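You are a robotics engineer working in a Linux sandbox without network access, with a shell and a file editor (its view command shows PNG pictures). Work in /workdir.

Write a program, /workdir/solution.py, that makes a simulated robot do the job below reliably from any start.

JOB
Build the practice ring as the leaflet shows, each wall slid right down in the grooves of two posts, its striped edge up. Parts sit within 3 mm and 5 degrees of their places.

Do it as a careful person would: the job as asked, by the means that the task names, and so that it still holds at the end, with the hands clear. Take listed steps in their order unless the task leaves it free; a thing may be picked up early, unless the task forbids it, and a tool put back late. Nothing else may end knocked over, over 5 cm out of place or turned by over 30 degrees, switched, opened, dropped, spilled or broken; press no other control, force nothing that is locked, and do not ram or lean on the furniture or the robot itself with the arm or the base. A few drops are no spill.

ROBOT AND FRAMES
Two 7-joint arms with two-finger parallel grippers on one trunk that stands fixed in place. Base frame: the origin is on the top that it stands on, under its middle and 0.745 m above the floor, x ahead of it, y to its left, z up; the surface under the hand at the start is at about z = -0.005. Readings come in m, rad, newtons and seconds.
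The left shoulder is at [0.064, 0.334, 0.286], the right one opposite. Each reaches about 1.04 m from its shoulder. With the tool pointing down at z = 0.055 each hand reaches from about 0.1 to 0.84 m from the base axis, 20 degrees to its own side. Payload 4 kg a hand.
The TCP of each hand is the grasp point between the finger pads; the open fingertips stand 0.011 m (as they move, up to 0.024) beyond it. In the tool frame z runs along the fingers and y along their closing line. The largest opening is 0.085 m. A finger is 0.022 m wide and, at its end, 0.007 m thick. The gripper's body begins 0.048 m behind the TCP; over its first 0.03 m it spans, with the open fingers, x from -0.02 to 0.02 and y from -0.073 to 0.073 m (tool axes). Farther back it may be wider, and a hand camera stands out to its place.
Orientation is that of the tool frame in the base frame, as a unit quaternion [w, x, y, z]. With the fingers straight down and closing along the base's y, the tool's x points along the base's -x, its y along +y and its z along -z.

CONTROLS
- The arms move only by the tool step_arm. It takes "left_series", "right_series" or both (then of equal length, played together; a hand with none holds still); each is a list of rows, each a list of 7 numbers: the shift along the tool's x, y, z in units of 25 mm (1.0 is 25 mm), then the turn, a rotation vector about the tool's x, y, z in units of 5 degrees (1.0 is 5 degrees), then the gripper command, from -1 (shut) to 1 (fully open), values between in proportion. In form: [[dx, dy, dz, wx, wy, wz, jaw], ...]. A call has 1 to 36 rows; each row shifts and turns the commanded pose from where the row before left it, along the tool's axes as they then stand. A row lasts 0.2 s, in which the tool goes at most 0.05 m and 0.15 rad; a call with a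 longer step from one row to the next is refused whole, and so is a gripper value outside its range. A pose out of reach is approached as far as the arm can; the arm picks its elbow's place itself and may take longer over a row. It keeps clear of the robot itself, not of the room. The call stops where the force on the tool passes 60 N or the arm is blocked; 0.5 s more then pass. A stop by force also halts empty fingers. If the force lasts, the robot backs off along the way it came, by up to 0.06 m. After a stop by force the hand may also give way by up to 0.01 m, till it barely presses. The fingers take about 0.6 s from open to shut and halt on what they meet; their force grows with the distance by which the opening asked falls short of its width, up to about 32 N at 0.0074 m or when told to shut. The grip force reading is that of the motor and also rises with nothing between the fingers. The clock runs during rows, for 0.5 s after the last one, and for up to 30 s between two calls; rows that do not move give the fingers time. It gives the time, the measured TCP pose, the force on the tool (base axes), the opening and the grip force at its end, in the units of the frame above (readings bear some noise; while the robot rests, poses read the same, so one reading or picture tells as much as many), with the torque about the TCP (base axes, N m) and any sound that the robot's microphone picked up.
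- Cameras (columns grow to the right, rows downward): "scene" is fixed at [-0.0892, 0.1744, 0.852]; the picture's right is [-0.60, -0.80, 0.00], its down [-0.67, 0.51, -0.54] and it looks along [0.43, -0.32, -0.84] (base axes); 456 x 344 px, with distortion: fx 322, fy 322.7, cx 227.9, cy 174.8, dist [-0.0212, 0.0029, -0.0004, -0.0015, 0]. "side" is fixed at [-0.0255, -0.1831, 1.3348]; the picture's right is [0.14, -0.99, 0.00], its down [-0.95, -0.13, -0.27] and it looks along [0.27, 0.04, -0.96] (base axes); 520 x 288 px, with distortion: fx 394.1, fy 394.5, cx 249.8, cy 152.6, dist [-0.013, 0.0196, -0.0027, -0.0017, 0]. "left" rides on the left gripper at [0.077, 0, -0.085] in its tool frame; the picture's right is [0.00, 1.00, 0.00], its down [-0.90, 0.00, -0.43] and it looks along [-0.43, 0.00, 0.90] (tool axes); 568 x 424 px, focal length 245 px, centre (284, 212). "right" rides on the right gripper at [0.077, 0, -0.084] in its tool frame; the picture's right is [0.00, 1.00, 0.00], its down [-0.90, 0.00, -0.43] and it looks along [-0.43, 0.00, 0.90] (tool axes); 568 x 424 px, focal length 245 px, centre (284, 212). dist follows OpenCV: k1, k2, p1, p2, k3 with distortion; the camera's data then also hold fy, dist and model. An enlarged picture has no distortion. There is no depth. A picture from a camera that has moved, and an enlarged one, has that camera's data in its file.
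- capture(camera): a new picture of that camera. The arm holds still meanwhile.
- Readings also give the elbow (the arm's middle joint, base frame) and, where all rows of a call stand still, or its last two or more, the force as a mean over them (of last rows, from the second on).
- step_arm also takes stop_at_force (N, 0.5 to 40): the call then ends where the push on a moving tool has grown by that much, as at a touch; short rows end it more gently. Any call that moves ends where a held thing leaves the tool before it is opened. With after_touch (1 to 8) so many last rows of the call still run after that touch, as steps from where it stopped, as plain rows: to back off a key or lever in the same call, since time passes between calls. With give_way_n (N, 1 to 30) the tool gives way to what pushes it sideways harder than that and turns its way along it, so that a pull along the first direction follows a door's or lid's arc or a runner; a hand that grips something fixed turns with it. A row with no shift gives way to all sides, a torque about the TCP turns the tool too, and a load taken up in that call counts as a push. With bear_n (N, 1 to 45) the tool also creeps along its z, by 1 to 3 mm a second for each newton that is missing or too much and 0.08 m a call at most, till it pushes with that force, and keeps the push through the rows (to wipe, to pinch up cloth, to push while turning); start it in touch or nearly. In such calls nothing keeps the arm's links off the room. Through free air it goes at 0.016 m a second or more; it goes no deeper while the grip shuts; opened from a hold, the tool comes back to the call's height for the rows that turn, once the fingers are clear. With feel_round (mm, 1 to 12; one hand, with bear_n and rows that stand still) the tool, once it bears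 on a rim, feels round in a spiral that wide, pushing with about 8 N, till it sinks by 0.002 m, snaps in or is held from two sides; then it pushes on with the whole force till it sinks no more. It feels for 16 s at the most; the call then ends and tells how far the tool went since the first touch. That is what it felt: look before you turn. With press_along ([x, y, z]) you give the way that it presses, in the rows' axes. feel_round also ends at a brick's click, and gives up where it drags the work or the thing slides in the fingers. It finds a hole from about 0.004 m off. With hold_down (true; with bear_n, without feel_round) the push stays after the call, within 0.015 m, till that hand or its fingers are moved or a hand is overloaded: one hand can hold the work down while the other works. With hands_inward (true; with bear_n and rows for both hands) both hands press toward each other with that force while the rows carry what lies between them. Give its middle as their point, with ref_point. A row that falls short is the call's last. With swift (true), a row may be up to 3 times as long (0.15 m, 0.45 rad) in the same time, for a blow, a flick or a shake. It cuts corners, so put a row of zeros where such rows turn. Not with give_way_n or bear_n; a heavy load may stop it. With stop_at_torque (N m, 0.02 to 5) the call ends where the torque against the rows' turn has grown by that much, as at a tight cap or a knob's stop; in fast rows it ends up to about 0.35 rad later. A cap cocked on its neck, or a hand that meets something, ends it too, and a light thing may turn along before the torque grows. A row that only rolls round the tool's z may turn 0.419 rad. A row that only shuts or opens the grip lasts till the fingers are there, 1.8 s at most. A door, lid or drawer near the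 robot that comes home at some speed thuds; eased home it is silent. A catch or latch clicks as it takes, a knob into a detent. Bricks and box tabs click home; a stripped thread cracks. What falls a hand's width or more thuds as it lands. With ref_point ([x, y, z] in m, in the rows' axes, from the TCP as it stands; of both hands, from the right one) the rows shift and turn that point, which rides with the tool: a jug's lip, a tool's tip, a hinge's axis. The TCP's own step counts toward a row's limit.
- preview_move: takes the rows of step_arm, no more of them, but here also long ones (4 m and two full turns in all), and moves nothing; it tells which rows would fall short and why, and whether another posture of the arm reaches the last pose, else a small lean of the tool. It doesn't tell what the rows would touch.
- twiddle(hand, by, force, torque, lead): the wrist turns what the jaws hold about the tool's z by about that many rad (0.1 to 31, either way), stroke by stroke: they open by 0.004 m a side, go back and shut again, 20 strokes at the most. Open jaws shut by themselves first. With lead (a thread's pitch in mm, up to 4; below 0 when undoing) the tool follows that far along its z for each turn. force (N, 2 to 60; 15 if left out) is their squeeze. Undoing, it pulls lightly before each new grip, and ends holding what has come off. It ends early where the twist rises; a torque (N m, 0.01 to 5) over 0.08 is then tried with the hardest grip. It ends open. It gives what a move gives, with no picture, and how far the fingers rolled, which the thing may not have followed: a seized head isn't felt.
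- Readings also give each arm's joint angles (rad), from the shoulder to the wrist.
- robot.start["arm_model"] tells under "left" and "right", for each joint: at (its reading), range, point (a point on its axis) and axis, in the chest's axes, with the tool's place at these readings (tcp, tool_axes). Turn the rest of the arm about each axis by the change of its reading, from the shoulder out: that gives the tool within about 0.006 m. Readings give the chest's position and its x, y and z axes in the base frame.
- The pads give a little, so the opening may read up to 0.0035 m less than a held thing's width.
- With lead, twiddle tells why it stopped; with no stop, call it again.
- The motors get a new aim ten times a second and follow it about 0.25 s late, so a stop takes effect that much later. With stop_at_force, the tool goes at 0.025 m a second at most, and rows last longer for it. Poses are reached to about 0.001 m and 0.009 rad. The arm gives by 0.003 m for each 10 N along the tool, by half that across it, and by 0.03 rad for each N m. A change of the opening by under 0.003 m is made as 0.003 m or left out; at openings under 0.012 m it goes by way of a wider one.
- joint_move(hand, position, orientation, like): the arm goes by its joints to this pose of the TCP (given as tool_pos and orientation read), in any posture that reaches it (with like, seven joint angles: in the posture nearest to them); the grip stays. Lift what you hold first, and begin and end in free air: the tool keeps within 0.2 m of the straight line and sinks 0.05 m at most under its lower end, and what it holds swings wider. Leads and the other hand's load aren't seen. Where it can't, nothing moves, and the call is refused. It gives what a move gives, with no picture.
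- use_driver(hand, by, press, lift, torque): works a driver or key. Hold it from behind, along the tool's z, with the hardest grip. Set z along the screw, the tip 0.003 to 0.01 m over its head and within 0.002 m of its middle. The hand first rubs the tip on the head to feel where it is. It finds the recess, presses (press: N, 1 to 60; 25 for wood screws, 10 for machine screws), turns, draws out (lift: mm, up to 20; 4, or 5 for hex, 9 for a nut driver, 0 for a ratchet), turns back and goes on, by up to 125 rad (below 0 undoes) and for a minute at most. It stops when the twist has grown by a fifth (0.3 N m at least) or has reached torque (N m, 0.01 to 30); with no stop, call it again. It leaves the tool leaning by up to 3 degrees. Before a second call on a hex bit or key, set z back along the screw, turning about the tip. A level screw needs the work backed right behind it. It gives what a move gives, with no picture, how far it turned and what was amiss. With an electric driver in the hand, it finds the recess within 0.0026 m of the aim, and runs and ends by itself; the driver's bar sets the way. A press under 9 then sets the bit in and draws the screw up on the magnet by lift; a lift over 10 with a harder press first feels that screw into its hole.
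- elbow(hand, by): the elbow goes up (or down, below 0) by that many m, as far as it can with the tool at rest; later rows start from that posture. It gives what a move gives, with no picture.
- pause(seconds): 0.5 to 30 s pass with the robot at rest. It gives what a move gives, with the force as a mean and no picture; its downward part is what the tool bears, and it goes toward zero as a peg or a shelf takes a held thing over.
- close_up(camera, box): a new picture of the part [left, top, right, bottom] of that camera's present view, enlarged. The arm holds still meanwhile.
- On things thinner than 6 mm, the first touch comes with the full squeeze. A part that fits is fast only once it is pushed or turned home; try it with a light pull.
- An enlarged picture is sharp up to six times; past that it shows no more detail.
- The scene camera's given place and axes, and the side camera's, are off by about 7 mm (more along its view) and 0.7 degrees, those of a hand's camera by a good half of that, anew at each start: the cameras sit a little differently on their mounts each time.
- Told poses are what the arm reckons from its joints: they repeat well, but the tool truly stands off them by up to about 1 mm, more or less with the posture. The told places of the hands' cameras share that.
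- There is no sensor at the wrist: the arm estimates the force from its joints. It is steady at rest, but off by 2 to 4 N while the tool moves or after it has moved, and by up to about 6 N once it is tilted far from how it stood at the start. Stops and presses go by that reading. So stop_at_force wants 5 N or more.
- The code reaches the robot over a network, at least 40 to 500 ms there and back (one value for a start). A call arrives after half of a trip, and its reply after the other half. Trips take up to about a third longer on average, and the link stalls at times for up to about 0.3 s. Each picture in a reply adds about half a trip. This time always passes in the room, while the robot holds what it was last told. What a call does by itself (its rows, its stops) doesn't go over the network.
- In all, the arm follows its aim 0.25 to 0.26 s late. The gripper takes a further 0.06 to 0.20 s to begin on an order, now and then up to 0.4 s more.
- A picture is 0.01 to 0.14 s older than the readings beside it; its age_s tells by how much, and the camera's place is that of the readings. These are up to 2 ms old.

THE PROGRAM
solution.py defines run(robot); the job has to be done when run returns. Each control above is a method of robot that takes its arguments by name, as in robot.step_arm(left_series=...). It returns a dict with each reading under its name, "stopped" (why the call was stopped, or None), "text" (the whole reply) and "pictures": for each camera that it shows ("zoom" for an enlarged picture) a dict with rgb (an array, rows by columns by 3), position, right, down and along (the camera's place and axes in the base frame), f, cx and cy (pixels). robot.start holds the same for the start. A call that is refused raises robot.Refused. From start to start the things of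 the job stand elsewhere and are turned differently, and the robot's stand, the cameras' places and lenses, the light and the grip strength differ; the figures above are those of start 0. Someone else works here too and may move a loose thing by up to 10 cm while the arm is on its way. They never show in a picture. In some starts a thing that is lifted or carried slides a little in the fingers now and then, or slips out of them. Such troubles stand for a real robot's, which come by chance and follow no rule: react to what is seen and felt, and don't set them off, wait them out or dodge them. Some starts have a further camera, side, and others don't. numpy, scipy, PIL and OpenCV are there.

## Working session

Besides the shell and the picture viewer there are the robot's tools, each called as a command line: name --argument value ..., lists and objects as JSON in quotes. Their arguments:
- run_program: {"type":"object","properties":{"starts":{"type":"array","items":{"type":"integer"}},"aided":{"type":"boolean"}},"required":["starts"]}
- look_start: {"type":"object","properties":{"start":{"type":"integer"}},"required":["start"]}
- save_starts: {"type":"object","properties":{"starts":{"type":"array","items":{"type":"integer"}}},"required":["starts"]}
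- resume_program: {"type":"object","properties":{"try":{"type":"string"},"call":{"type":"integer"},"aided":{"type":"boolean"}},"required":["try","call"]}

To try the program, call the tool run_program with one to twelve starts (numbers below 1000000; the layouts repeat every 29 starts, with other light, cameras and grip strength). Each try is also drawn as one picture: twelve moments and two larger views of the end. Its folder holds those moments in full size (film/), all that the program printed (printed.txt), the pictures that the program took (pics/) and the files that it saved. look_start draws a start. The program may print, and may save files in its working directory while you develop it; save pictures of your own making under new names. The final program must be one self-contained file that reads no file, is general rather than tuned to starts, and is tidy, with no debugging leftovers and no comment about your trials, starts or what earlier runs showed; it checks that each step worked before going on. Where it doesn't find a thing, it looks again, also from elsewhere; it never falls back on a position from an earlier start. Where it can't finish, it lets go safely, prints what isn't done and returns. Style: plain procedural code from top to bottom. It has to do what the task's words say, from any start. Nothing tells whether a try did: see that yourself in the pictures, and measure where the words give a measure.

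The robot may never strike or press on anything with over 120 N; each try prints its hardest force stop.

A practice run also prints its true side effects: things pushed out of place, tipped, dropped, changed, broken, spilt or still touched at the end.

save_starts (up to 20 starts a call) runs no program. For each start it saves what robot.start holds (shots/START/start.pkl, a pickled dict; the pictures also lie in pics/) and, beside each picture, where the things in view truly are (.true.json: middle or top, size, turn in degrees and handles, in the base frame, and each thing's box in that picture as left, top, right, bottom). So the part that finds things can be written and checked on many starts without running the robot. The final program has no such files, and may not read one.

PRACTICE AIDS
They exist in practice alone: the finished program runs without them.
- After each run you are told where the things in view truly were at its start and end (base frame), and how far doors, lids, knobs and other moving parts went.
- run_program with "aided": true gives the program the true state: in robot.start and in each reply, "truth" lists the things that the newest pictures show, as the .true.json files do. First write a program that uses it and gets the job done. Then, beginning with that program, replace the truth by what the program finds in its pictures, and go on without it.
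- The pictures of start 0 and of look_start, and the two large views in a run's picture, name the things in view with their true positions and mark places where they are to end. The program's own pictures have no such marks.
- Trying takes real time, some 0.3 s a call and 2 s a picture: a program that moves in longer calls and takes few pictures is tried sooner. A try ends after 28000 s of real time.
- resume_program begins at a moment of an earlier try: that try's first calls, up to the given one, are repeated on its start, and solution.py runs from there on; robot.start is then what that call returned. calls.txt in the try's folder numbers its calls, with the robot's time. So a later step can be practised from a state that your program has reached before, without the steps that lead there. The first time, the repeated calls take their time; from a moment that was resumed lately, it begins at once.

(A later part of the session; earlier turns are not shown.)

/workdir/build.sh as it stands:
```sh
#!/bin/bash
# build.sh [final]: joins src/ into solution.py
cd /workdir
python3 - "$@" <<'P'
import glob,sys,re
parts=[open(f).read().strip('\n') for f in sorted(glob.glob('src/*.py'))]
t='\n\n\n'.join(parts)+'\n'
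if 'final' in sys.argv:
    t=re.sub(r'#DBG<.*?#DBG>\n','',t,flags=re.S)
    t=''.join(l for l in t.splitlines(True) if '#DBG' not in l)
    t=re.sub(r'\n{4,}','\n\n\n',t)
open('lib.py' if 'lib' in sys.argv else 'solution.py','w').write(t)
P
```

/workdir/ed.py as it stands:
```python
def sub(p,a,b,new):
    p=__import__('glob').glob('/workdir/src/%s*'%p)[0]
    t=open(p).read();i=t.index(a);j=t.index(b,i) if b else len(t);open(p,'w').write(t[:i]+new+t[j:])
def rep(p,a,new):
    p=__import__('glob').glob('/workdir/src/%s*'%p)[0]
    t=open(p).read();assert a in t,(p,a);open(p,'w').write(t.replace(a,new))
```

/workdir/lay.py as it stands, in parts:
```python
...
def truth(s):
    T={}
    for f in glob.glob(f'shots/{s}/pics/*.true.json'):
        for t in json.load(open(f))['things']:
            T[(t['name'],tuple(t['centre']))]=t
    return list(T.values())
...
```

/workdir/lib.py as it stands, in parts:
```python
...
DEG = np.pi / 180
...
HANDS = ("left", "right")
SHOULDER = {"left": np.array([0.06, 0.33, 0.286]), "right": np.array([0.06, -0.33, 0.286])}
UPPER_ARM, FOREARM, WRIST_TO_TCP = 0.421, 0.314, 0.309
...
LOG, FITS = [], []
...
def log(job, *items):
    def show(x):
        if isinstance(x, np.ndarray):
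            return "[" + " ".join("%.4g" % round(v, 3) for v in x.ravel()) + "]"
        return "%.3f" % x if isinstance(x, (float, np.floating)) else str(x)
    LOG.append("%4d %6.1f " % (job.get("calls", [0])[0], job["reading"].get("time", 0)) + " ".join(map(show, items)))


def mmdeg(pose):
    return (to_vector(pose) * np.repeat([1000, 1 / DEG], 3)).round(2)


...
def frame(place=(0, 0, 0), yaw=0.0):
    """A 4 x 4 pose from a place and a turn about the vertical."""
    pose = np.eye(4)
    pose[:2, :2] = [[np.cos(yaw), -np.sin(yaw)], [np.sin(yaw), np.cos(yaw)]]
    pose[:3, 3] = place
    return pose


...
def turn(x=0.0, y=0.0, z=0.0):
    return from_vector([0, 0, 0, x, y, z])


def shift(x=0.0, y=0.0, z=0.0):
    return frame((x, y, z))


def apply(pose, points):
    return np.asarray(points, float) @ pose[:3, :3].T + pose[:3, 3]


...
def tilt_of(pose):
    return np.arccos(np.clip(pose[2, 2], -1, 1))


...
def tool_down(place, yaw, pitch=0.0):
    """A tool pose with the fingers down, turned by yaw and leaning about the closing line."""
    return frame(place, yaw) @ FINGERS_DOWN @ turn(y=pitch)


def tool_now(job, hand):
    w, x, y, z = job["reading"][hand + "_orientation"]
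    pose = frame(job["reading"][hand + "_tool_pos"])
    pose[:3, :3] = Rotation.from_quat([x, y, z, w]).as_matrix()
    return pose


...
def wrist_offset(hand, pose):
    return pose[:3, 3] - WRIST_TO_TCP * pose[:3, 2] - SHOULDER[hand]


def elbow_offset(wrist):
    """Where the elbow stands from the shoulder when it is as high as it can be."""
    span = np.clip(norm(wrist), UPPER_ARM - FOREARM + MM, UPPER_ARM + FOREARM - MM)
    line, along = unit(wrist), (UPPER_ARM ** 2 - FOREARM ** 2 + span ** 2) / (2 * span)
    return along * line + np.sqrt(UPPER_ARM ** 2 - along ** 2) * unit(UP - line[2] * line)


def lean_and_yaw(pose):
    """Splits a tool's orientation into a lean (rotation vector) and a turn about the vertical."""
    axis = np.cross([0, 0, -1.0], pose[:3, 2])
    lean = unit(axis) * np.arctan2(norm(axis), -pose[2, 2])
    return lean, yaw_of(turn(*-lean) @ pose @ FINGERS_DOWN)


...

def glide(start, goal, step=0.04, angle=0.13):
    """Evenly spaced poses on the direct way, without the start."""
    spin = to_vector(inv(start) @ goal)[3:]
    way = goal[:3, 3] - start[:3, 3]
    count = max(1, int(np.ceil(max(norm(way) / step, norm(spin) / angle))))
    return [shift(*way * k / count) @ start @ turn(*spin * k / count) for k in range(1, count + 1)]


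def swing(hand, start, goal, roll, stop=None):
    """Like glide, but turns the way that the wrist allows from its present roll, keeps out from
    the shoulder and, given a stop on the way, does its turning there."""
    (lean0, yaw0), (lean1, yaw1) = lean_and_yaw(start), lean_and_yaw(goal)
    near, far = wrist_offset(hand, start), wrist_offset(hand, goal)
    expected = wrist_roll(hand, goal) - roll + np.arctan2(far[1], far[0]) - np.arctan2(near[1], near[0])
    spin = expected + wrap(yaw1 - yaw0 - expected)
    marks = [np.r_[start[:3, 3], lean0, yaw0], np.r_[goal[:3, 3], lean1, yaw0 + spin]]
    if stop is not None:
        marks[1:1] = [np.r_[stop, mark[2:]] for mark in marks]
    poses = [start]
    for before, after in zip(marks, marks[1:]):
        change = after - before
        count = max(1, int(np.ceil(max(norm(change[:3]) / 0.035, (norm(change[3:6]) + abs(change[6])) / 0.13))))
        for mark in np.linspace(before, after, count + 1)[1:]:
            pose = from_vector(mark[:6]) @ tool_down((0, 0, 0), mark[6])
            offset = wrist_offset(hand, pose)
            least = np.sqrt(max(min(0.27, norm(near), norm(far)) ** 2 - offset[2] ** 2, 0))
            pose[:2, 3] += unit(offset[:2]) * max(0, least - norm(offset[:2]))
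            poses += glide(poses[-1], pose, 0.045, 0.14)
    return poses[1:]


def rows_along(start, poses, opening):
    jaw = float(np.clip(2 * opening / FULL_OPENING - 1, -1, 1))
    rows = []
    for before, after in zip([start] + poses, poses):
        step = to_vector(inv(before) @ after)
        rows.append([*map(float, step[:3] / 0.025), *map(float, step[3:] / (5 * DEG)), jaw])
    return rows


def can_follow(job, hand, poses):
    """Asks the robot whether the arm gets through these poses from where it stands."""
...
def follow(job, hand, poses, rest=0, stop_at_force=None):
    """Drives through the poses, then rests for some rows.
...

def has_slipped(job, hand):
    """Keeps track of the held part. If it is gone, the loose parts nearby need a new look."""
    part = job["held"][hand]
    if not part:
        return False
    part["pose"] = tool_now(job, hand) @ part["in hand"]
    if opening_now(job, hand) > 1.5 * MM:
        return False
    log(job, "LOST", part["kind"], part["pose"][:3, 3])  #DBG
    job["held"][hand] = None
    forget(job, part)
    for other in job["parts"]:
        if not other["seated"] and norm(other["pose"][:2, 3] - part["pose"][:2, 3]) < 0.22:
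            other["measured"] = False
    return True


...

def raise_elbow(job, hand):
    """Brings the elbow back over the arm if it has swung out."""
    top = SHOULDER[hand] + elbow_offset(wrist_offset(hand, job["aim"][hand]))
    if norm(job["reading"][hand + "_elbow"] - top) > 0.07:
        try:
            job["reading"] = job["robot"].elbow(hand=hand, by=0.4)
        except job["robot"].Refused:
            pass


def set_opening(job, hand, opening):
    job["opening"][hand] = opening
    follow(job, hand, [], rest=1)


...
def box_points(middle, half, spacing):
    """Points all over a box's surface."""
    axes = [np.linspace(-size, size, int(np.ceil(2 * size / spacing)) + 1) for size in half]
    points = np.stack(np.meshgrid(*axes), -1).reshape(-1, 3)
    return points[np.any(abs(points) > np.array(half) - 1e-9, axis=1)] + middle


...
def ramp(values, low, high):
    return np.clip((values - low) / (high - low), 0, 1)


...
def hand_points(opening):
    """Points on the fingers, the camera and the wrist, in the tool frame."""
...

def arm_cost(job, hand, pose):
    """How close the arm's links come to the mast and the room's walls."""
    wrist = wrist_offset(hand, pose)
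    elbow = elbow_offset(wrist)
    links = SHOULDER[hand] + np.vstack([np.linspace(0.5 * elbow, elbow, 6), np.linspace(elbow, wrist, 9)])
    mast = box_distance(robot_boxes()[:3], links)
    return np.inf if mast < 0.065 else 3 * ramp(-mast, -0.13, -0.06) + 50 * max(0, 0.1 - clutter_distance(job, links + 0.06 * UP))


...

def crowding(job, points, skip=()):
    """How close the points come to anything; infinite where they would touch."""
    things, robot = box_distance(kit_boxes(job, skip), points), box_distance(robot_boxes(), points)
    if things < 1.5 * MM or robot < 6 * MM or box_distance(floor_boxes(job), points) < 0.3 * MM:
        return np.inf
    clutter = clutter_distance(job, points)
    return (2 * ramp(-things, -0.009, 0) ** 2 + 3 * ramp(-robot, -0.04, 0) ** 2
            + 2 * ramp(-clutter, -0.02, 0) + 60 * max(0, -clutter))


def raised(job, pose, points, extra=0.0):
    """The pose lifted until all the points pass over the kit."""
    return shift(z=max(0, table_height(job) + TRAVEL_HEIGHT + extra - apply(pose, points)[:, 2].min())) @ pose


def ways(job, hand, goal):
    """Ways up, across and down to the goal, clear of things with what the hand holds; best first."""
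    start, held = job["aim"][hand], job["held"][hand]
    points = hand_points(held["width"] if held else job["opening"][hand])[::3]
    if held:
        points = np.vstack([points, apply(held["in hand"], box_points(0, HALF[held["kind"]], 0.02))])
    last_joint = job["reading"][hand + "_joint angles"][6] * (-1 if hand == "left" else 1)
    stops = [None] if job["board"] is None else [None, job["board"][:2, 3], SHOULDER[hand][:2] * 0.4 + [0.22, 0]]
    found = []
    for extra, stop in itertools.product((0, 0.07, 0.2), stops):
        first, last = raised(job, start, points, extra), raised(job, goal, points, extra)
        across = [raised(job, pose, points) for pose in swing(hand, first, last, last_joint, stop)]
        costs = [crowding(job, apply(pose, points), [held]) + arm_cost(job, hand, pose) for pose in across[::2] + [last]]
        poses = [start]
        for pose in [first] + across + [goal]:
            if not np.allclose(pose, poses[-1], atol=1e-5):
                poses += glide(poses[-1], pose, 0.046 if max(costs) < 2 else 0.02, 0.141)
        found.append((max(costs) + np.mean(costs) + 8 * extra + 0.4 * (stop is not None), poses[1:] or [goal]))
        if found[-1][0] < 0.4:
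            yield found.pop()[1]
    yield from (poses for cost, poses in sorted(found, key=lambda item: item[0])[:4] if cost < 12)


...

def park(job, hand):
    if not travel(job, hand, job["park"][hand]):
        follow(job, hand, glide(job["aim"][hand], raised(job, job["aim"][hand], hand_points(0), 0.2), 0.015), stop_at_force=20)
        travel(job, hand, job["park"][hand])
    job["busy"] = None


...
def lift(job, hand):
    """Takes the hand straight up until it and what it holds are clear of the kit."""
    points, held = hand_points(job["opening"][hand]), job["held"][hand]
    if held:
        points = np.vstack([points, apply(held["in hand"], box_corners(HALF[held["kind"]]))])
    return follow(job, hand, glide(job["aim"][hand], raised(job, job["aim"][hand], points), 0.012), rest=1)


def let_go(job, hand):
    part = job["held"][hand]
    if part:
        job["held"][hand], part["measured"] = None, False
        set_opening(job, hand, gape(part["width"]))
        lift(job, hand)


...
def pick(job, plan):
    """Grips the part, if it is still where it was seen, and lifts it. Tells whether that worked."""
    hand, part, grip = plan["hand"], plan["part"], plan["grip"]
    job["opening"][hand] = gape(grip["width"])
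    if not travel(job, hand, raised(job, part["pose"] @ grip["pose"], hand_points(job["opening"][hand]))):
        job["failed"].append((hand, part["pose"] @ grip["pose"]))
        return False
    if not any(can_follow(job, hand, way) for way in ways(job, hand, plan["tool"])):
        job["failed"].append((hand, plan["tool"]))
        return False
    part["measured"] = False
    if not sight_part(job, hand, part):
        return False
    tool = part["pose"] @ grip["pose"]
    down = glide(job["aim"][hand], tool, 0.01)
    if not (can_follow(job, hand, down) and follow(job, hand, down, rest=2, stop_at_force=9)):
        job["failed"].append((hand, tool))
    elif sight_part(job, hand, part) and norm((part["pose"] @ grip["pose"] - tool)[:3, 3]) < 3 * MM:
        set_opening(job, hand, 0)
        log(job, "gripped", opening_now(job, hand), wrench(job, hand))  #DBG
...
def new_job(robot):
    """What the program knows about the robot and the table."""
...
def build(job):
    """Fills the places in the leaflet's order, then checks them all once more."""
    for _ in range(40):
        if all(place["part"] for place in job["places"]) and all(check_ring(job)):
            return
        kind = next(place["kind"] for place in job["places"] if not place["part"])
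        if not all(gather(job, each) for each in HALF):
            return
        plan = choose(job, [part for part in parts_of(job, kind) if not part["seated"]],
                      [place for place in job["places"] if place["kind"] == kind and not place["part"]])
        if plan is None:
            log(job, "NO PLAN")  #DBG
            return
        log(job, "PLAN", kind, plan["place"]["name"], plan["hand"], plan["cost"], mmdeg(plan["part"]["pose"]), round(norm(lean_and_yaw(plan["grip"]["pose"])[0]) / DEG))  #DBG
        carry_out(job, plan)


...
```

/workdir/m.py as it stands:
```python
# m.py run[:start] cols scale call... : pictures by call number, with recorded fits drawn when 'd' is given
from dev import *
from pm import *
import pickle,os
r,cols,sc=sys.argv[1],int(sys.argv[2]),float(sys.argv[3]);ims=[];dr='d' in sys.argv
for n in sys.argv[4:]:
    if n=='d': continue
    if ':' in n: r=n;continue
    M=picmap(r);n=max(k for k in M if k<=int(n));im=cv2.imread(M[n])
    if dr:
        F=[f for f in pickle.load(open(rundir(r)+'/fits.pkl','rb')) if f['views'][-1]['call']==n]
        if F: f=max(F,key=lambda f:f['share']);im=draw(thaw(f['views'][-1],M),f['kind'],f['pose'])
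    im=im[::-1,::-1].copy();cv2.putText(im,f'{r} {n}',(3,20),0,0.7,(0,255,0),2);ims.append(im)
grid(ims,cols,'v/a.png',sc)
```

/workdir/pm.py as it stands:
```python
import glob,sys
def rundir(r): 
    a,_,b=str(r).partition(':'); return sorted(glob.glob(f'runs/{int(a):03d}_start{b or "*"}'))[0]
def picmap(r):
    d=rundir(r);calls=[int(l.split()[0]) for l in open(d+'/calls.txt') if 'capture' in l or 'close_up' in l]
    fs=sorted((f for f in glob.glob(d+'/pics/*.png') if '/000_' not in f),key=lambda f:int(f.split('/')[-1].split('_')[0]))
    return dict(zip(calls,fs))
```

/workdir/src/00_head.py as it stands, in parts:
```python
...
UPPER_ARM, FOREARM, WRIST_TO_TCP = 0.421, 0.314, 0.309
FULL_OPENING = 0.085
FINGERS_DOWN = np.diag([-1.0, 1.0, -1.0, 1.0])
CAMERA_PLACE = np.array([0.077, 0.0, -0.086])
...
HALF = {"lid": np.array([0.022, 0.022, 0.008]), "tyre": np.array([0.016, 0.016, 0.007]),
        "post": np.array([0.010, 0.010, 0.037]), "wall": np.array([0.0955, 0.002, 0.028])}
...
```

```bash
cd /workdir && grep -h -E "LOST" runs/0*/log.txt /dev/null | head -30; grep -l LOST runs/0*/log.txt; grep -v -E " (sight|bring|board|held|gripped|misfit|noted|inspect) " runs/012_start1/log.txt | cut -c1-200 | head -60
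```

```text
 334  520.1 LOST post [0.21 0.179 0.138]
 273  497.8 LOST post [0.266 -0.05 0.142]
 481  916.7 LOST wall [0.255 -0.233 0.111]
runs/012_start1/log.txt
runs/012_start12/log.txt
  32   52.8 calibrated right 5 1.498 [2.31 -4.28 -1.12 -0.22 -0.14 -0.13] [222.4 74.62 13.7 -0.07 0.04 -77.52]
  53   87.2 calibrated left 5 1.500 [3.52 -2.91 4.59 -0.06 -0.05 0.12] [222.6 74.31 14.44 -0.09 -0.02 -77.47]
 103  163.9 PLAN lid the lid right 0.637 [254.2 307.8 4.82 -0 0 31.33] 0
 107  171.6 preview 36 right hand would fall short: row 11 (row 11: joint 6 at its end (1 is at the shoulder); short by 0.03 m and 0.0 rad; another posture of the arm reaches the last pose)
 132  205.8 PLAN tyre the tyre right 2.239 [251.7 402.9 3.69 0 0 0] 12
 133  205.8 preview 36 right hand would fall short: row 20, 21, 22, 23, 24, 25, 26, 27, 28 (row 20: joint 3, 7 at its end (1 is at the shoulder); short by 0.004 m and 0.122 rad; another posture of the
 160  246.3 PLAN post post 2 right 1.889 [165.1 242.8 33.87 -0 0 167.3] 12
 184  292.9 short right the force on the tool changed by as much as was asked [2.71 0 13.53 0.21 0.01 -0.24]
 190  301.4 short right the force on the tool changed by as much as was asked [3.22 0.49 13.06 -0.19 -0.25 0.33]
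 195  308.6 short right the force on the tool changed by as much as was asked [0.53 0.08 0.92 0.04 0.13 -0.31]
 196  309.8 short right the force on the tool changed by as much as was asked [3.18 0.07 13.14 0.04 0.13 -0.31]
 202  318.4 short right the force on the tool changed by as much as was asked [2.56 -0.25 13.15 0.2 0.09 0.29]
 208  326.9 short right the force on the tool changed by as much as was asked [2.69 -0.31 13.51 -0.11 -0.39 -0.13]
 214  335.5 short right the force on the tool changed by as much as was asked [3.44 -0.04 13.31 -0.35 0.36 -0.11]
 219  341.9 short right the force on the tool changed by as much as was asked [1.29 1.45 6.12 0.15 -0.36 0.31]
 225  351.1 short right the force on the tool changed by as much as was asked [3.11 -1.23 13.02 -0.03 0.19 -0.29]
 231  359.6 short right the force on the tool changed by as much as was asked [2.09 -0.41 13.3 -0.13 -0.35 0.21]
 237  368.0 short right the force on the tool changed by as much as was asked [4.17 -0.23 12.96 0.07 0.08 -0.05]
 246  392.6 short right the force on the tool changed by as much as was asked [6.13 0.39 25.86 0.06 0.05 -0.02]
 292  464.9 PLAN post post 2 right 0.234 [227.2 10.55 51.23 0 0 102] 0
 317  497.6 PLAN post post 1 right 2.603 [192.5 351.3 33.7 -0 0 -155.6] 12
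 334  520.1 LOST post [0.21 0.179 0.138]
 365  559.2 PLAN post post 3 right 0.766 [204.1 241.4 32.94 0 0 -155.7] 12
 396  608.9 PLAN post post 4 right 3.268 [60.63 227.1 33.35 -0.02 -0.02 -116.3] 12
 399  613.9 preview 34 right hand would fall short: row 9, 10, 11, 12, 13 (row 9: joint 3, 7 at its end (1 is at the shoulder); short by 0.012 m and 0.017 rad; another posture of the arm reaches the l
 400  613.9 preview 24 right hand would fall short: row 8 (row 8: joint 3, 7 at its end (1 is at the shoulder); short by 0.013 m and 0.017 rad; another posture of the arm reaches the last pose)
 401  613.9 preview 36 right hand would fall short: row 10, 11, 12, 13, 14, 35, 36 (row 10: joint 3, 7 at its end (1 is at the shoulder); short by 0.017 m and 0.0 rad; another posture of the arm reach
 402  613.9 preview 26 right hand would fall short: row 9 (row 9: joint 3, 7 at its end (1 is at the shoulder); short by 0.021 m and 0.017 rad; another posture of the arm reaches the last pose)
 402  613.9 PLAN post post 1 right 4.130 [60.63 227.1 33.35 -0.02 -0.02 -116.3] 12
 403  613.9 preview 26 right hand would fall short: row 9, 10, 11, 12, 13, 25, 26 (row 9: joint 3, 7 at its end (1 is at the shoulder); short by 0.012 m and 0.017 rad; another posture of the arm reach
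 404  613.9 preview 16 right hand would fall short: row 8 (row 8: joint 3, 7 at its end (1 is at the shoulder); short by 0.013 m and 0.017 rad; another posture of the arm reaches the last pose)
 407  619.6 preview 36 right hand would fall short: row 5, 6, 7, 8, 9, 10 (row 5: joint 3, 7 at its end (1 is at the shoulder); short by 0.046 m and 0.017 rad; another posture of the arm reaches the l
 418  629.6 preview 36 right hand would fall short: row 5, 6, 7, 8, 9, 10 (row 5: joint 3, 7 at its end (1 is at the shoulder); short by 0.046 m and 0.017 rad; another posture of the arm reaches the l
 420  632.5 short right None [5.03 -21.67 -2.07 -1.84 1.61 56.96]
 429  658.5 short right the force on the tool changed by as much as was asked [3.02 -0.38 13.3 0.18 0.12 -0.34]
 436  665.1 PLAN post post 4 left 3.305 [225.1 10.3 51.01 -0.1 0.42 -78] 0
 461  703.2 short left the force on the tool changed by as much as was asked [0.46 -0.27 2.22 0.09 -0.12 -0.27]
 465  706.4 PLAN post None left 5.029 [-28.09 269.9 33.62 -0.02 0.01 26.26] 36
 489  742.6 PLAN post post 1 right 0.393 [226.4 9.12 51.78 -0.18 -0.05 57.7] 0
 522  790.4 PLAN wall wall 2 right 0.222 [279.1 -122.8 37.08 -0 -0 170.3] 0
 546  831.3 PLAN wall wall 4 right 0.272 [273 -158.2 37.1 0 0 170.2] 0
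 577  888.8 PLAN wall wall 1 right 1.200 [266.9 -193.8 37.03 -0 -0 170.3] 0
 602  929.3 PLAN wall wall 3 left 3.498 [261 -229.4 36.99 -0 0 170.3] 0
```

```bash
cd /workdir && sed -n '/^ 160/,/^ 197/p' runs/012_start1/log.txt | cut -c1-150; python3 m.py 12:1 3 0.7 168 170 171 173 177 180 d
```

```text
 160  246.3 misfit the tyre 0.651 [-0.34 -0.24 0.19 -0.08 0.05 -0]
 160  246.3 PLAN post post 2 right 1.889 [165.1 242.8 33.87 -0 0 167.3] 12
 167  260.8 sight post 1.000 [0.12 -0.06 -0.93 0.02 -0.02 -0.11]
 170  265.1 sight post 0.881 [0.1 0.17 0.1 0.01 0 0]
 171  266.9 gripped 0.020 [1.1 1.1 0.2 -0.23 0.13 0.08]
 172  266.9 sight post 0.785 [0.15 0.36 -0.18 -0.01 0 -0]
 173  266.9 held 0.690 [0.12 0.02 -11.91 -0.13 -0.01 0.02]
 175  271.0 held 0.670 [0.07 0 -0.02 -0.05 -0.01 0.02]
 180  284.3 held 0.840 [-0.13 -0.01 11.82 0.14 0.17 0.01]
 181  284.3 board 0.891 [-0.13 0.09 -0.34 -0.04 -0.09 -0.07]
 182  289.5 bring [100 -100 40] off [-0.02 -0.13 -0.1 0.26 -0.01 -0.19] [-0.6 -0.2 0.8 0.01 -0.1 0.02]
 183  291.7 bring [100 -100 33.5] off [-0.21 0.02 1.39 0.28 0.1 -0.3] [-0.5 -0.3 5.2 0.01 -0.14 0.12]
 184  292.9 short right the force on the tool changed by as much as was asked [2.71 0 13.53 0.21 0.01 -0.24]
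 184  292.9 bring [100 -100 21] off [-0.18 0.02 13.8 0.26 -0.01 -0.19] [-0.9 0.1 1.1 0.05 -0.1 0.05]
 185  294.7 bring [100 -100 65] off [0.17 -0.03 0.59 -0.23 0.15 0.23] [-0.2 0.2 0.1 -0.03 -0.17 -0.12]
 186  294.7 held 0.870 [0.14 0.05 -0.11 -0.01 0.23 0.05]
 187  294.7 board 0.892 [0.18 0.18 0.45 0.09 -0.09 -0.07]
 188  298.0 bring [100 -100 40] off [-0.08 -0.37 -0.26 -0.25 0.25 0.29] [0.9 -0.7 0.5 0.1 0.04 0.02]
 189  300.2 bring [100 -100 33.5] off [0.48 -0.27 0.94 -0.25 0.14 0.17] [1.1 -1 4.1 -0.02 0.08 0.08]
 190  301.4 short right the force on the tool changed by as much as was asked [3.22 0.49 13.06 -0.19 -0.25 0.33]
 190  301.4 bring [100 -100 21] off [0.41 -0.46 13.44 -0.25 0.25 0.29] [1.1 -0.4 0.4 -0.03 0.1 0.09]
 191  303.2 bring [100 -100 65] off [-0.26 0.16 0.46 -0.18 -0.56 -0.17] [1.1 -0.9 -0.9 0.13 0.08 -0.16]
 192  303.2 held 0.880 [0.12 0.06 -0.08 0 0.24 0.05]
 193  303.2 board 0.886 [0.11 -0.09 -0.08 -0.01 0.01 0.03]
 194  306.6 bring [99.1 -100 40] off [-0.57 0.18 0.02 -0.15 -0.23 -0.19] [2 -2 0.1 -0.02 0.24 0]
 195  308.6 short right the force on the tool changed by as much as was asked [0.53 0.08 0.92 0.04 0.13 -0.31]
 195  308.6 bring [99.1 -100 33.5] off [0.36 -0.06 1.02 0.11 -0.13 -0.29] [0.3 -0.7 0.3 -0.03 0.02 0.01]
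 196  309.8 short right the force on the tool changed by as much as was asked [3.18 0.07 13.14 0.04 0.13 -0.31]
 196  309.8 bring [99.1 -100 21] off [0.36 -0.06 13.52 0.11 -0.13 -0.29] [0.2 -0.7 0.5 0.14 0.04 -0.02]
 197  311.7 bring [100 -100 65] off [-0.24 0.37 -0.08 0.04 -0.14 0.29] [-0.1 -0.1 -0.3 0.06 -0.12 -0.26]
```

View /workdir/v/a.png

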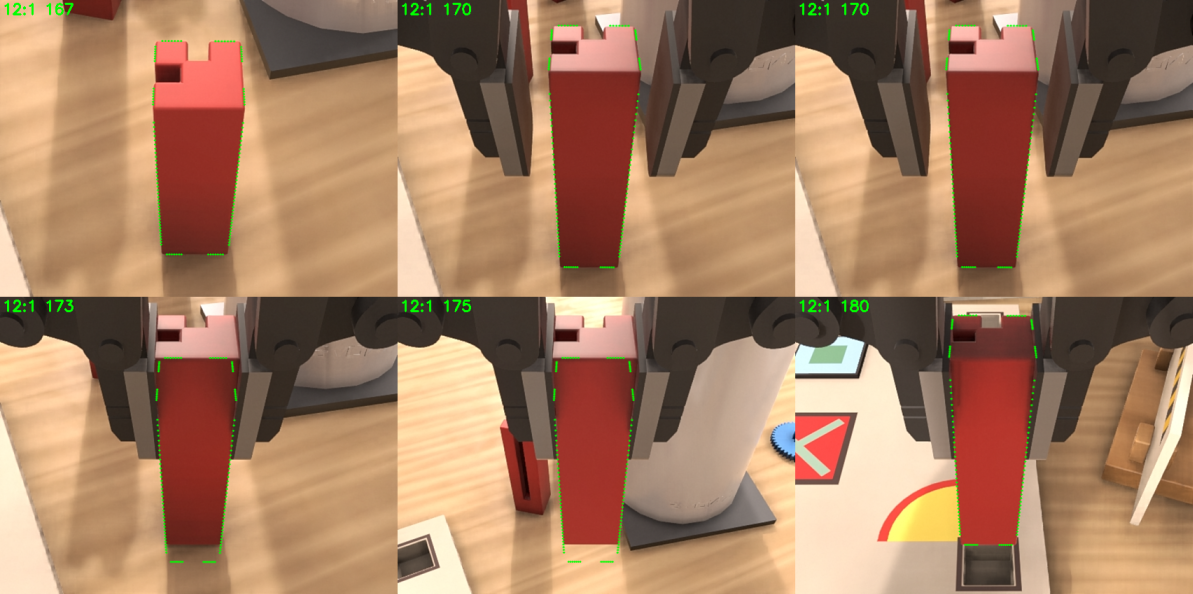

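```bash
cd /workdir && cp -r src src_v1 && ./build.sh lib && cp solution.py sol_v1.py && cat > kin.py <<'E'

JOINT_SENSE = {"left": np.array([-1, 1, 1, 1, 1, 1, 1]), "right": np.array([1, 1, -1, 1, -1, 1, -1])}

def posture(hand, pose):
    wrist = wrist_offset(hand, pose)
    bearing = np.arctan2(wrist[1], wrist[0])
    elbow, wrist = apply(frame(yaw=-bearing), [elbow_offset(wrist), wrist])
    upper, fore = np.arctan2(elbow[0], elbow[2]), np.arctan2(wrist[0] - elbow[0], wrist[2] - elbow[2])
    rest = turn(y=-fore) @ frame(yaw=-bearing) @ pose
    return np.array([bearing, upper, 0, fore - upper, np.arctan2(rest[1, 2], rest[0, 2]),
                     np.arccos(np.clip(rest[2, 2], -1, 1)), np.arctan2(-rest[2, 1], rest[2, 0])])

def arm_at(hand, joints):
    pose, marks = frame(SHOULDER[hand]), []
    for roll, bend, length in zip(joints[::2], joints[1::2], (UPPER_ARM, FOREARM, WRIST_TO_TCP)):
        pose = pose @ frame(yaw=roll) @ turn(y=bend) @ shift(z=length)
        marks.append(pose[:3, 3])
    return marks[0], marks[1], pose @ frame(yaw=joints[6] + np.pi)

def run(robot):
    job = new_job(robot)
    for hand in HANDS:
        q = np.array(job["reading"][hand + "_joint angles"]) * JOINT_SENSE[hand]
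        print(hand, q, mmdeg(inv(tool_now(job, hand)) @ arm_at(hand, q)[2]), posture(hand, tool_now(job, hand)).round(2))
    def jm(hand, pose):
        q = posture(hand, pose); t = job["reading"]["time"]
        q0 = np.array(job["reading"][hand + "_joint angles"]) * JOINT_SENSE[hand]; p0 = tool_now(job, hand)
        x, y, z, w = Rotation.from_matrix(pose[:3, :3]).as_quat()
        try:
            job["reading"] = robot.joint_move(hand=hand, position=pose[:3, 3].tolist(), orientation=[w, x, y, z], like=(q * JOINT_SENSE[hand]).tolist())
        except robot.Refused as e:
            print("refused", e); return
        got = np.array(job["reading"][hand + "_joint angles"]) * JOINT_SENSE[hand]
        print(hand, "dq %.2f dist %.2f dt %.1f" % (abs(q - q0).max(), norm((pose - p0)[:3, 3]), job["reading"]["time"] - t), (got - q).round(2), mmdeg(inv(pose) @ tool_now(job, hand)), job["reading"]["stopped"])
        job["aim"][hand] = pose
        follow(job, hand, [], rest=2)
        print("   after rest", mmdeg(inv(pose) @ tool_now(job, hand)))
    for hand in HANDS:
        jm(hand, shift(z=0.1) @ tool_now(job, hand))
        jm(hand, job["park"][hand])
    print(job["reading"]["text"][:300])
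    for place, yaw, pitch in [((0.35, -0.2, 0.3), 3.14, 0), ((0.35, -0.2, 0.3), 0.8, 0), ((0.35, -0.2, 0.3), 5.5, 0), ((0.3, 0.1, 0.2), 3.14, 0),
                              ((0.3, -0.3, 0.2), 3.14, 0.5), ((0.3, -0.28, 0.2), 3.14, 0.5), ((0.3, 0.2, 0.2), 4, 0.5)]:
        jm("right", tool_down(place, yaw, pitch))
    jm("right", job["park"]["right"])
    # two hands close together
    wall = frame((0.38, 0, 0.3)) @ turn(x=45 * DEG)
    a = wall @ shift(x=0.045) @ turn(x=np.pi / 2)
    a = a if a[2, 2] < 0 else wall @ shift(x=0.045) @ turn(x=-np.pi / 2)
    print(a.round(2))
    job["opening"]["left"] = 0.056
    jm("left", shift(z=0.2) @ a); jm("left", a @ shift(z=-0.014))
    b = wall @ tool_down((-0.012, 0, 0.024), 0)
    job["opening"]["right"] = 0.03
    jm("right", b @ shift(z=-0.15))
    for x in (0, 0.01, 0.02, -0.02):
        print(x, can_follow(job, "right", glide(job["aim"]["right"], shift(x=x) @ b, 0.01)))
    print(follow(job, "right", glide(job["aim"]["right"], b, 0.01), stop_at_force=9))
    robot.capture(camera="right"); robot.capture(camera="left"); robot.capture(camera="scene")
    print("\n".join(LOG))
E
cat lib.py kin.py > solution.py; python3 - <<'E'
from lay import truth
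import numpy as np
for s in range(29):
    T=truth(s)
    if s==0: print(T.keys() if isinstance(T,dict) else [t['name'] for t in T])
    b=[v for k,v in T.items() if 'board' in k][0]['centre'];w=np.mean([v['centre'] for k,v in T.items() if 'wall' in k],axis=0)
    d=lambda p,y:round(float(np.hypot(p[0]-.06,p[1]-y)),2)
    print(s,np.round(b[:2],2),d(b,.33),d(b,-.33),'| holder',np.round(w[:2],2),d(w,.33),d(w,-.33))
E
```

```text
['practice ring board', 'corner post', 'ring wall', 'corner post', 'ring wall', 'corner post', 'ring wall', 'corner post', 'ring wall', 'pit lid', 'small yellow tyre', 'leaflet', 'wall holder', 'steel thumb nut', 'white gear', 'steel thumb nut']Traceback (most recent call last):
  File "<stdin>", line 6, in <module>
AttributeError: 'list' object has no attribute 'items'
```

run_program --starts '[0]'

```text
start 0: the program ran to its end; ended at 100 s after 36 calls; force stops 0; side effects: none; picture: runs/013_start0/film.png
truly, at the start (base frame, m): practice ring board middle [0.383, -0.1, 0.015], turned -73.0 degrees; corner post middle [0.14, 0.1, 0.032], turned -128.0 degrees; ring wall middle [0.463, -0.264, 0.035], turned 1.0 degrees; corner post middle [0.041, 0.093, 0.032], turned 53.0 degrees; ring wall middle [0.464, -0.3, 0.035], turned 1.0 degrees; corner post middle [0.218, 0.038, 0.032], turned -148.0 degrees; ring wall middle [0.465, -0.336, 0.035], turned 1.0 degrees; corner post middle [0.219, 0.125, 0.032], turned -2.0 degrees; ring wall middle [0.466, -0.372, 0.035], turned 1.0 degrees; pit lid middle [0.41, 0.17, 0.003], turned -20.0 degrees; small yellow tyre middle [0.348, 0.109, 0.002], turned 100.0 degrees; leaflet middle [0.617, -0.018, 0.128], turned -75.0 degrees; wall holder middle [0.464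, -0.318, 0.008], turned -89.0 degrees; steel thumb nut middle [0.316, 0.264, 0.002], turned 105.0 degrees; white gear middle [0.245, 0.276, 0.003], turned -75.0 degrees; steel thumb nut middle [0.302, 0.317, 0.002], turned 105.0 degrees
truly, at the end (base frame, m): practice ring board middle [0.383, -0.1, 0.015], turned -73.0 degrees; corner post middle [0.14, 0.1, 0.032], turned -128.0 degrees; ring wall middle [0.463, -0.264, 0.035], turned 1.0 degrees; corner post middle [0.041, 0.093, 0.032], turned 53.0 degrees; ring wall middle [0.464, -0.3, 0.035], turned 1.0 degrees; corner post middle [0.218, 0.038, 0.032], turned -148.0 degrees; ring wall middle [0.465, -0.336, 0.035], turned 1.0 degrees; corner post middle [0.219, 0.125, 0.032], turned -2.0 degrees; ring wall middle [0.466, -0.372, 0.035], turned 1.0 degrees; pit lid middle [0.41, 0.17, 0.003], turned -20.0 degrees; small yellow tyre middle [0.348, 0.109, 0.002], turned 100.0 degrees; leaflet middle [0.617, -0.018, 0.128], turned -75.0 degrees; steel thumb nut middle [0.316, 0.264, 0.002], turned 105.0 degrees; wall holder middle [0.464, -0.318, 0.008], turned -89.0 degrees; white gear middle [0.245, 0.276, 0.003], turned -75.0 degrees
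0.19 -0.1   0.07  0.   -0.02] None
   after rest [ 0.09  0.26  0.09  0.02 -0.09 -0.04]
right dq 0.83 dist 0.10 dt 2.9 [ 0.03  0.   -0.05 -0.    0.01  0.01 -0.01] [ 0.2  -0.5  -0.1  -0.11  0.11  0.23] None
   after rest [ 0.1  -0.5   0.2  -0.11  0.23  0.23]
right dq 2.72 dist 0.31 dt 8.6 [ 0.01 -0.   -0.01  0.    0.   -0.   -0.01] [ 0.24 -0.09 -0.19  0.07  0.17 -0.1 ] None
   after rest [ 0.28  0.01  0.14  0.19  0.25 -0.05]
time: 25.2
left_tool_pos: [0.3043, 0.0654, 0.7]
left_orientation: [0.153, 0.847, -0.37, 0.35]
left_wrist_force: [-1.6, 1.5, -0.5]
left_mean force: [-1.62, 1.49, -0.54]
left_moment: [-0.12, -0.32, 0.01]
left_grip_width: 0.0852
left_gripper_force: 0.1
left_joint angles: [0.838, -0.197, 0.01, 0.988, 0.
right dq 0.85 dist 0.49 dt 3.0 [-0.18  0.    0.19 -0.   -0.01  0.    0.01] [-0.5  -0.3   0.6  -0.11  0.23  0.14] None
   after rest [-0.1   0.    0.2   0.    0.23  0.14]
right dq 2.33 dist 0.00 dt 7.5 [-0.11  0.    0.11 -0.   -0.    0.   -0.  ] [-0.07 -0.21  0.5  -0.11 -0.04 -0.17] None
   after rest [-0.07 -0.21  0.5  -0.11 -0.04 -0.17]
right dq 4.70 dist 0.00 dt 14.2 [-0.09  0.    0.09 -0.   -0.    0.01  0.  ] [ 0.07 -0.07  0.5   0.15  0.06  0.3 ] None
   after rest [ 0.07 -0.07  0.6   0.15  0.06  0.3 ]
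right dq 3.00 dist 0.32 dt 9.4 [-0.    0.   -0.   -0.01 -0.    0.01 -0.  ] [-0.3   0.    0.2  -0.34  0.   -0.21] None
   after rest [-0.1   0.1   0.1  -0.34  0.   -0.21]
refused it found no way there; nothing moved
refused it found no way there; nothing moved
right dq 0.63 dist 0.10 dt 2.7 [-0.02 -0.    0.02 -0.   -0.01  0.    0.  ] [-0.24 -0.16 -0.13  0.14 -0.05  0.06] None
   after rest [-0.13  0.13 -0.07  0.11 -0.06  0.21]
right dq 1.63 dist 0.84 dt 4.9 [ 0.02  0.   -0.02 -0.01 -0.01  0.01  0.  ] [ 0.02  0.24 -0.69 -0.11 -0.07 -0.08] None
   after rest [-0.17 -0.24 -0.03 -0.13 -0.17 -0.09]
[[ 1.    0.    0.    0.42]
 [ 0.   -0.71 -0.71  0.  ]
 [ 0.    0.71 -0.71  0.3 ]
 [ 0.    0.    0.    1.  ]]
left dq 0.76 dist 0.24 dt 3.0 [-0.02 -0.    0.03  0.   -0.01  0.01  0.01] [ 0.3  -0.07  0.21 -0.03 -0.09  0.21] None
   after rest [ 0.1  -0.07  0.49 -0.03 -0.09  0.21]
left dq 0.50 dist 0.19 dt 2.1 [ 0.02 -0.   -0.01  0.01 -0.   -0.    0.  ] [-0.1  -0.14 -0.   -0.18  0.15 -0.06] None
   after rest [-0.1   0.21 -0.35 -0.03  0.26 -0.02]
right dq 2.96 dist 0.45 dt 9.3 [-0.19  0.    0.18 -0.    0.    0.01 -0.01] [-0.1  -0.14  0.05 -0.18 -0.02 -0.26] None
   after rest [ 0.1   0.21  0.26  0.08  0.15 -0.06]
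0 True
0.01 True
0.02 True
-0.02 True
True
```

```bash
cd /workdir && head -8 runs/013_start0/printed.txt; python3 - <<'E'
from lay import truth
import numpy as np
for s in range(29):
    T=truth(s)
    b=[v for v in T if 'board' in v['name']][0]['centre'];w=np.mean([v['centre'] for v in T if 'wall' in v['name']],axis=0)
    d=lambda p,y:round(float(np.hypot(p[0]-.06,p[1]-y)),2)
    print(s,np.round(b[:2],2),d(b,.33),d(b,-.33),'|',d(w,.33),d(w,-.33),end=' ;  ')
E
python3 -c "
import cv2,glob,numpy as np
f=sorted(glob.glob('runs/013_start0/pics/*.png'));print(f)
cv2.imwrite('v/a.png',np.hstack([cv2.resize(cv2.imread(x),(456,344)) for x in f[-3:]]))"
```

```text
left [-0.763  0.424 -0.087  1.51   0.038  1.208  2.285] [-1.43  0.48 -0.25  0.06  0.08 -0.05] [-0.83  0.42  0.    1.51  0.    1.21  2.32]
right [ 0.25   0.234 -0.833  1.7    0.18   1.286  2.52 ] [ 9.99  1.18 -3.31 -0.1  -0.06 -0.08] [-0.41  0.2   0.    1.68 -0.    1.26  2.73]
left dq 0.30 dist 0.10 dt 1.7 [ 0.03 -0.   -0.04 -0.    0.01  0.   -0.01] [-0.    0.4  -0.5   0.11  0.   -0.  ] None
   after rest [ 0.   0.5  0.2  0.  -0.   0. ]
left dq 2.31 dist 0.37 dt 7.4 [-0.01  0.    0.01 -0.01  0.    0.01 -0.  ] [ 0.18  0.19 -0.1   0.07  0.   -0.02] None
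   after rest [ 0.09  0.26  0.09  0.02 -0.09 -0.04]
right dq 0.83 dist 0.10 dt 2.9 [ 0.03  0.   -0.05 -0.    0.01  0.01 -0.01] [ 0.2  -0.5  -0.1  -0.11  0.11  0.23] None
   after rest [ 0.1  -0.5   0.2  -0.11  0.23  0.23]
0 [ 0.38 -0.1 ] 0.54 0.4 | 0.76 0.4 ;  1 [0.22 0.08] 0.3 0.44 | 0.55 0.26 ;  2 [0.28 0.02] 0.38 0.42 | 0.63 0.28 ;  3 [ 0.29 -0.1 ] 0.48 0.33 | 0.74 0.32 ;  4 [ 0.29 -0.02] 0.42 0.39 | 0.65 0.23 ;  5 [ 0.44 -0.44] 0.86 0.4 | 1.12 0.62 ;  6 [ 0.41 -0.45] 0.85 0.37 | 1.1 0.59 ;  7 [ 0.3  -0.03] 0.43 0.38 | 0.68 0.26 ;  8 [ 0.52 -0.45] 0.9 0.47 | 1.17 0.66 ;  9 [0.34 0.02] 0.42 0.45 | 0.63 0.28 ;  10 [0.3  0.02] 0.39 0.43 | 0.58 0.23 ;  11 [0.35 0.08] 0.38 0.5 | 0.52 0.26 ;  12 [ 0.27 -0.05] 0.43 0.35 | 0.64 0.19 ;  13 [ 0.34 -0.13] 0.54 0.34 | 0.77 0.25 ;  14 [ 0.24 -0.01] 0.38 0.37 | 0.64 0.26 ;  15 [0.32 0.02] 0.41 0.44 | 0.62 0.27 ;  16 [ 0.36 -0.03] 0.47 0.42 | 0.69 0.33 ;  17 [ 0.35 -0.01] 0.45 0.44 | 0.6 0.18 ;  18 [0.25 0.12] 0.28 0.49 | 0.53 0.28 ;  19 [0.31 0.02] 0.4 0.43 | 0.64 0.27 ;  20 [ 0.24 -0.08] 0.45 0.3 | 0.68 0.17 ;  21 [0.3  0.08] 0.35 0.48 | 0.56 0.3 ;  22 [ 0.25 -0.04] 0.42 0.34 | 0.65 0.19 ;  23 [0.37 0.03] 0.43 0.48 | 0.59 0.22 ;  24 [0.24 0.1 ] 0.29 0.47 | 0.56 0.33 ;  25 [ 0.3  -0.05] 0.45 0.36 | 0.66 0.15 ;  26 [0.36 0.13] 0.36 0.55 | 0.52 0.31 ;  27 [0.31 0.04] 0.38 0.45 | 0.61 0.3 ;  28 [ 0.29 -0.09] 0.48 0.33 | 0.75 0.38 ;  ['runs/013_start0/pics/000_left.png', 'runs/013_start0/pics/000_right.png', 'runs/013_start0/pics/000_scene.png', 'runs/013_start0/pics/000_side.png', 'runs/013_start0/pics/046_right.png', 'runs/013_start0/pics/047_left.png', 'runs/013_start0/pics/048_scene.png']
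```

View /workdir/v/a.png

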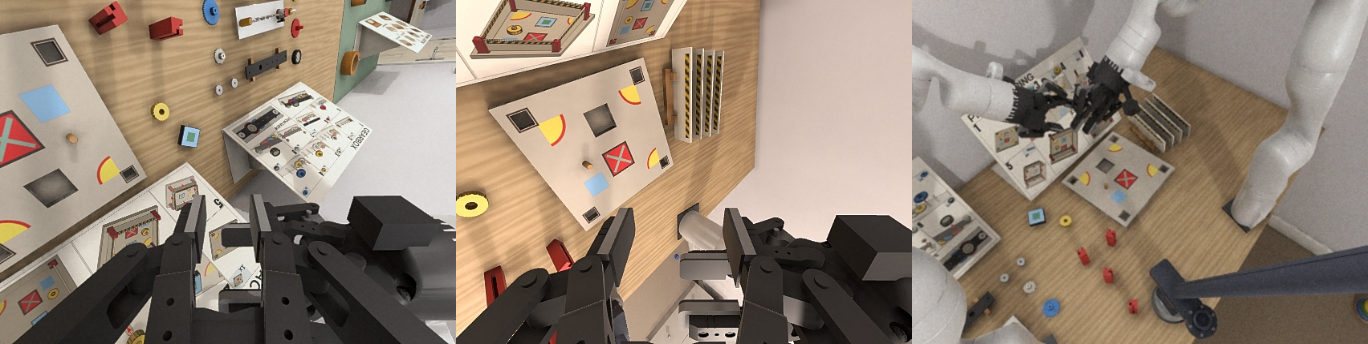

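```bash
cd /workdir && python3 - <<'E'
from ed import *
rep('00','FULL_OPENING = 0.085\n','''JOINT_SENSE = {"left": np.array([-1, 1, 1, 1, 1, 1, 1]), "right": np.array([1, 1, -1, 1, -1, 1, -1])}
FULL_OPENING = 0.085
''')
sub('20','def lean_and_yaw','def glide','''def posture(hand, pose):
    """The joint angles for a tool pose, with the elbow up and the wrist untwisted."""
    wrist = wrist_offset(hand, pose)
    bearing = np.arctan2(wrist[1], wrist[0])
    wrist = np.array([norm(wrist[:2]), 0, wrist[2]])
    elbow = elbow_offset(wrist)
    upper, fore = np.arctan2(elbow[0], elbow[2]), np.arctan2(wrist[0] - elbow[0], wrist[2] - elbow[2])
    rest = turn(y=-fore) @ frame(yaw=-bearing) @ pose
    side = np.copysign(1, rest[0, 2])
    return np.array([bearing, upper, 0, fore - upper, np.arctan2(side * rest[1, 2], side * rest[0, 2]),
                     side * tilt_of(rest), np.arctan2(-side * rest[2, 1], side * rest[2, 0])])


def tool_at(hand, joints):
    pose = frame(SHOULDER[hand])
    for roll, bend, length in zip(joints[::2], joints[1::2], (UPPER_ARM, FOREARM, WRIST_TO_TCP)):
        pose = pose @ frame(yaw=roll) @ turn(y=bend) @ shift(z=length)
    return pose @ frame(yaw=joints[6] + np.pi)


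''')
sub('20','def swing','def rows_along','')
rep('20','''def has_slipped''','''def swing(job, hand, pose, joints):
    """Goes to a pose by the joints. Tells whether the hand got there and still has what it held."""
    x, y, z, w = Rotation.from_matrix(pose[:3, :3]).as_quat().tolist()
    try:
        job["reading"] = job["robot"].joint_move(hand=hand, position=pose[:3, 3].tolist(), orientation=[w, x, y, z],
                                                 like=(joints * JOINT_SENSE[hand]).tolist())
    except job["robot"].Refused:
        log(job, "refused", hand, pose[:3, 3], joints)  #DBG
        return False
    job["aim"][hand] = tool_now(job, hand) if job["reading"]["stopped"] else pose
    if job["reading"]["stopped"]: log(job, "short", hand, "swing", str(job["reading"]["stopped"])[:90])  #DBG
    return not has_slipped(job, hand) and not job["reading"]["stopped"]


def has_slipped''')
sub('20','def raise_elbow','def set_opening','')
sub('60','    wrist = wrist_offset(hand, pose)\n    span, roll','def crowding','''    wrist = wrist_offset(hand, pose)
    span, (bend, roll) = norm(wrist), abs(posture(hand, pose)[5:])
    if not 0.245 < span < 0.722 or norm(wrist[:2]) < 0.1 or roll > 168 * DEG or bend > 113 * DEG:
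        return np.inf
    return (ramp(-span, -0.29, -0.245) + ramp(span, 0.66, 0.722) + ramp(bend, 95 * DEG, 113 * DEG)
            + ramp(-bend, -20 * DEG, 0) + ramp(roll, 135 * DEG, 168 * DEG) + 0.3 * span + arm_cost(job, hand, pose))


''')
sub('60','def ways','def park','''def find_way(job, hand, goal):
    """Stages (pose, joints) from over the hand's place to over the goal, clear of things, or None."""
    start, held = job["aim"][hand], job["held"][hand]
    points = carried_points(job, hand)[::3]
    stops = [None] if job["board"] is None else [None, job["board"][:2, 3], SHOULDER[hand][:2] * 0.4 + [0.22, 0]]
    best, least = None, 12
    for extra, stop in itertools.product((0, 0.07, 0.2), stops):
        first, last = raised(job, start, points, extra), raised(job, goal, points, extra)
        marks = [posture(hand, first), posture(hand, last)]
        if np.allclose(first, start, atol=0.01):
            marks[0] = job["reading"][hand + "_joint angles"] * JOINT_SENSE[hand]
        if stop is not None:
            turning = posture(hand, tool_down((*stop, min(first[2, 3], last[2, 3], 0.4)), 0))
            marks[1:1] = [np.r_[turning[:6], mark[6]] for mark in marks]
        path = marks[:1]
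        for before, after in zip(marks, marks[1:]):
            count = 1 + int(np.max(abs(after - before) / [0.7, 0.45, 0.7, 0.45, 0.45, 0.45, 1.2]))
            path += list(np.linspace(before, after, 4 * count + 1)[1:])
        poses = [first] + [raised(job, tool_at(hand, joints), points, extra) for joints in path[1:-1]] + [last]
        costs = [crowding(job, apply(pose, points), [held]) + arm_cost(job, hand, pose) for pose in poses]
        cost = max(costs) + np.mean(costs) + 8 * extra + 0.4 * (stop is not None)
        if cost < least and all(0.24 < norm(wrist_offset(hand, pose)) < 0.73 for pose in poses):
            best, least = list(zip(poses, path))[::4], cost
        if least < 0.4:
            break
    return best


def travel(job, hand, goal):
    """Takes the hand to the goal, with the other one parked. Tells whether it got there."""
    way = find_way(job, hand, goal)
    if way is None:
        log(job, "no way", hand, goal[:3, 3], posture(hand, goal))  #DBG
        return False
    if job["busy"] not in (None, hand) and not job["held"][job["busy"]]:
        park(job, job["busy"])
    job["busy"] = hand
    if not follow(job, hand, glide(job["aim"][hand], way[0][0], 0.03)):
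        return False
    for pose, joints in way[1:]:
        start = job["aim"][hand]
        if not swing(job, hand, pose, joints):
            if norm(job["reading"][hand + "_wrist_force"]) > 10:
                follow(job, hand, glide(job["aim"][hand], start, 0.015)[:3])
            return False
    return follow(job, hand, glide(job["aim"][hand], goal, 0.03), rest=1)


''')
rep('60','''def arm_cost''','''def carried_points(job, hand):
    """Points on the hand and on what it holds, in the tool frame."""
    held = job["held"][hand]
    if not held:
        return hand_points(job["opening"][hand])
    return np.vstack([hand_points(held["width"]), apply(held["in hand"], box_points(0, HALF[held["kind"]], 0.008))])


def arm_cost''')
sub('80','    points, held = hand_points(job["opening"][hand]), job["held"][hand]','def let_go','''    above = raised(job, job["aim"][hand], carried_points(job, hand))
    return follow(job, hand, glide(job["aim"][hand], above, 0.012), rest=1)


''')
sub('80','    if not any(can_follow(job, hand, way) for way in ways','    part["measured"] = False\n    if not sight','')
rep('90','        raise_elbow(job, hand)\n','')
rep('90','round(norm(lean_and_yaw(plan["grip"]["pose"])[0]) / DEG)','round(180 - tilt_of(plan["grip"]["pose"]) / DEG)')
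rep('30','> 0.35)\n','> 0.22)\n')
E
grep -n "lean_and_yaw\|wrist_roll" src/*; cat t8.py
```

```text
from dev import *
from pm import *
import pickle
ims=[]
for r,c in [a.split('@') for a in sys.argv[1:]]:
    c=int(c);M=picmap(r);F=pickle.load(open(rundir(r)+'/fits.pkl','rb'))
    for f in F:
        if f['by']=='sight_part': ih=inv(f['views'][0]['tool'])@f['pose']
        if f['by'] in('measure_held','fit_held') and f['views'][0]['call']>=c:
            v=thaw(f['views'][0],M);v['open'][:]=1
            q=fit_held(v,f['kind'],ih);print(lib.job_debug.pop('held',0));q=ih if q is None else q
            im=draw(v,f['kind'],v['tool']@q)
            if f['kind']=='post': v['body']=redness(v)*ramp(cv2.dilate(redness(v), np.ones((5, 5))), 0.25, 0.4)
            w,a,s,g=find_edges(v,v['tool']@q,part_edges(f['kind'],v,v['tool']@q),8)
            for p in w[g]: cv2.circle(im,tuple((p*16).round().astype(int).tolist()),14,(255,0,0),-1,cv2.LINE_AA,4)
            ims.append(im[::-1,::-1][:,84:484]);break
grid(ims,4,'v/a.png')
```

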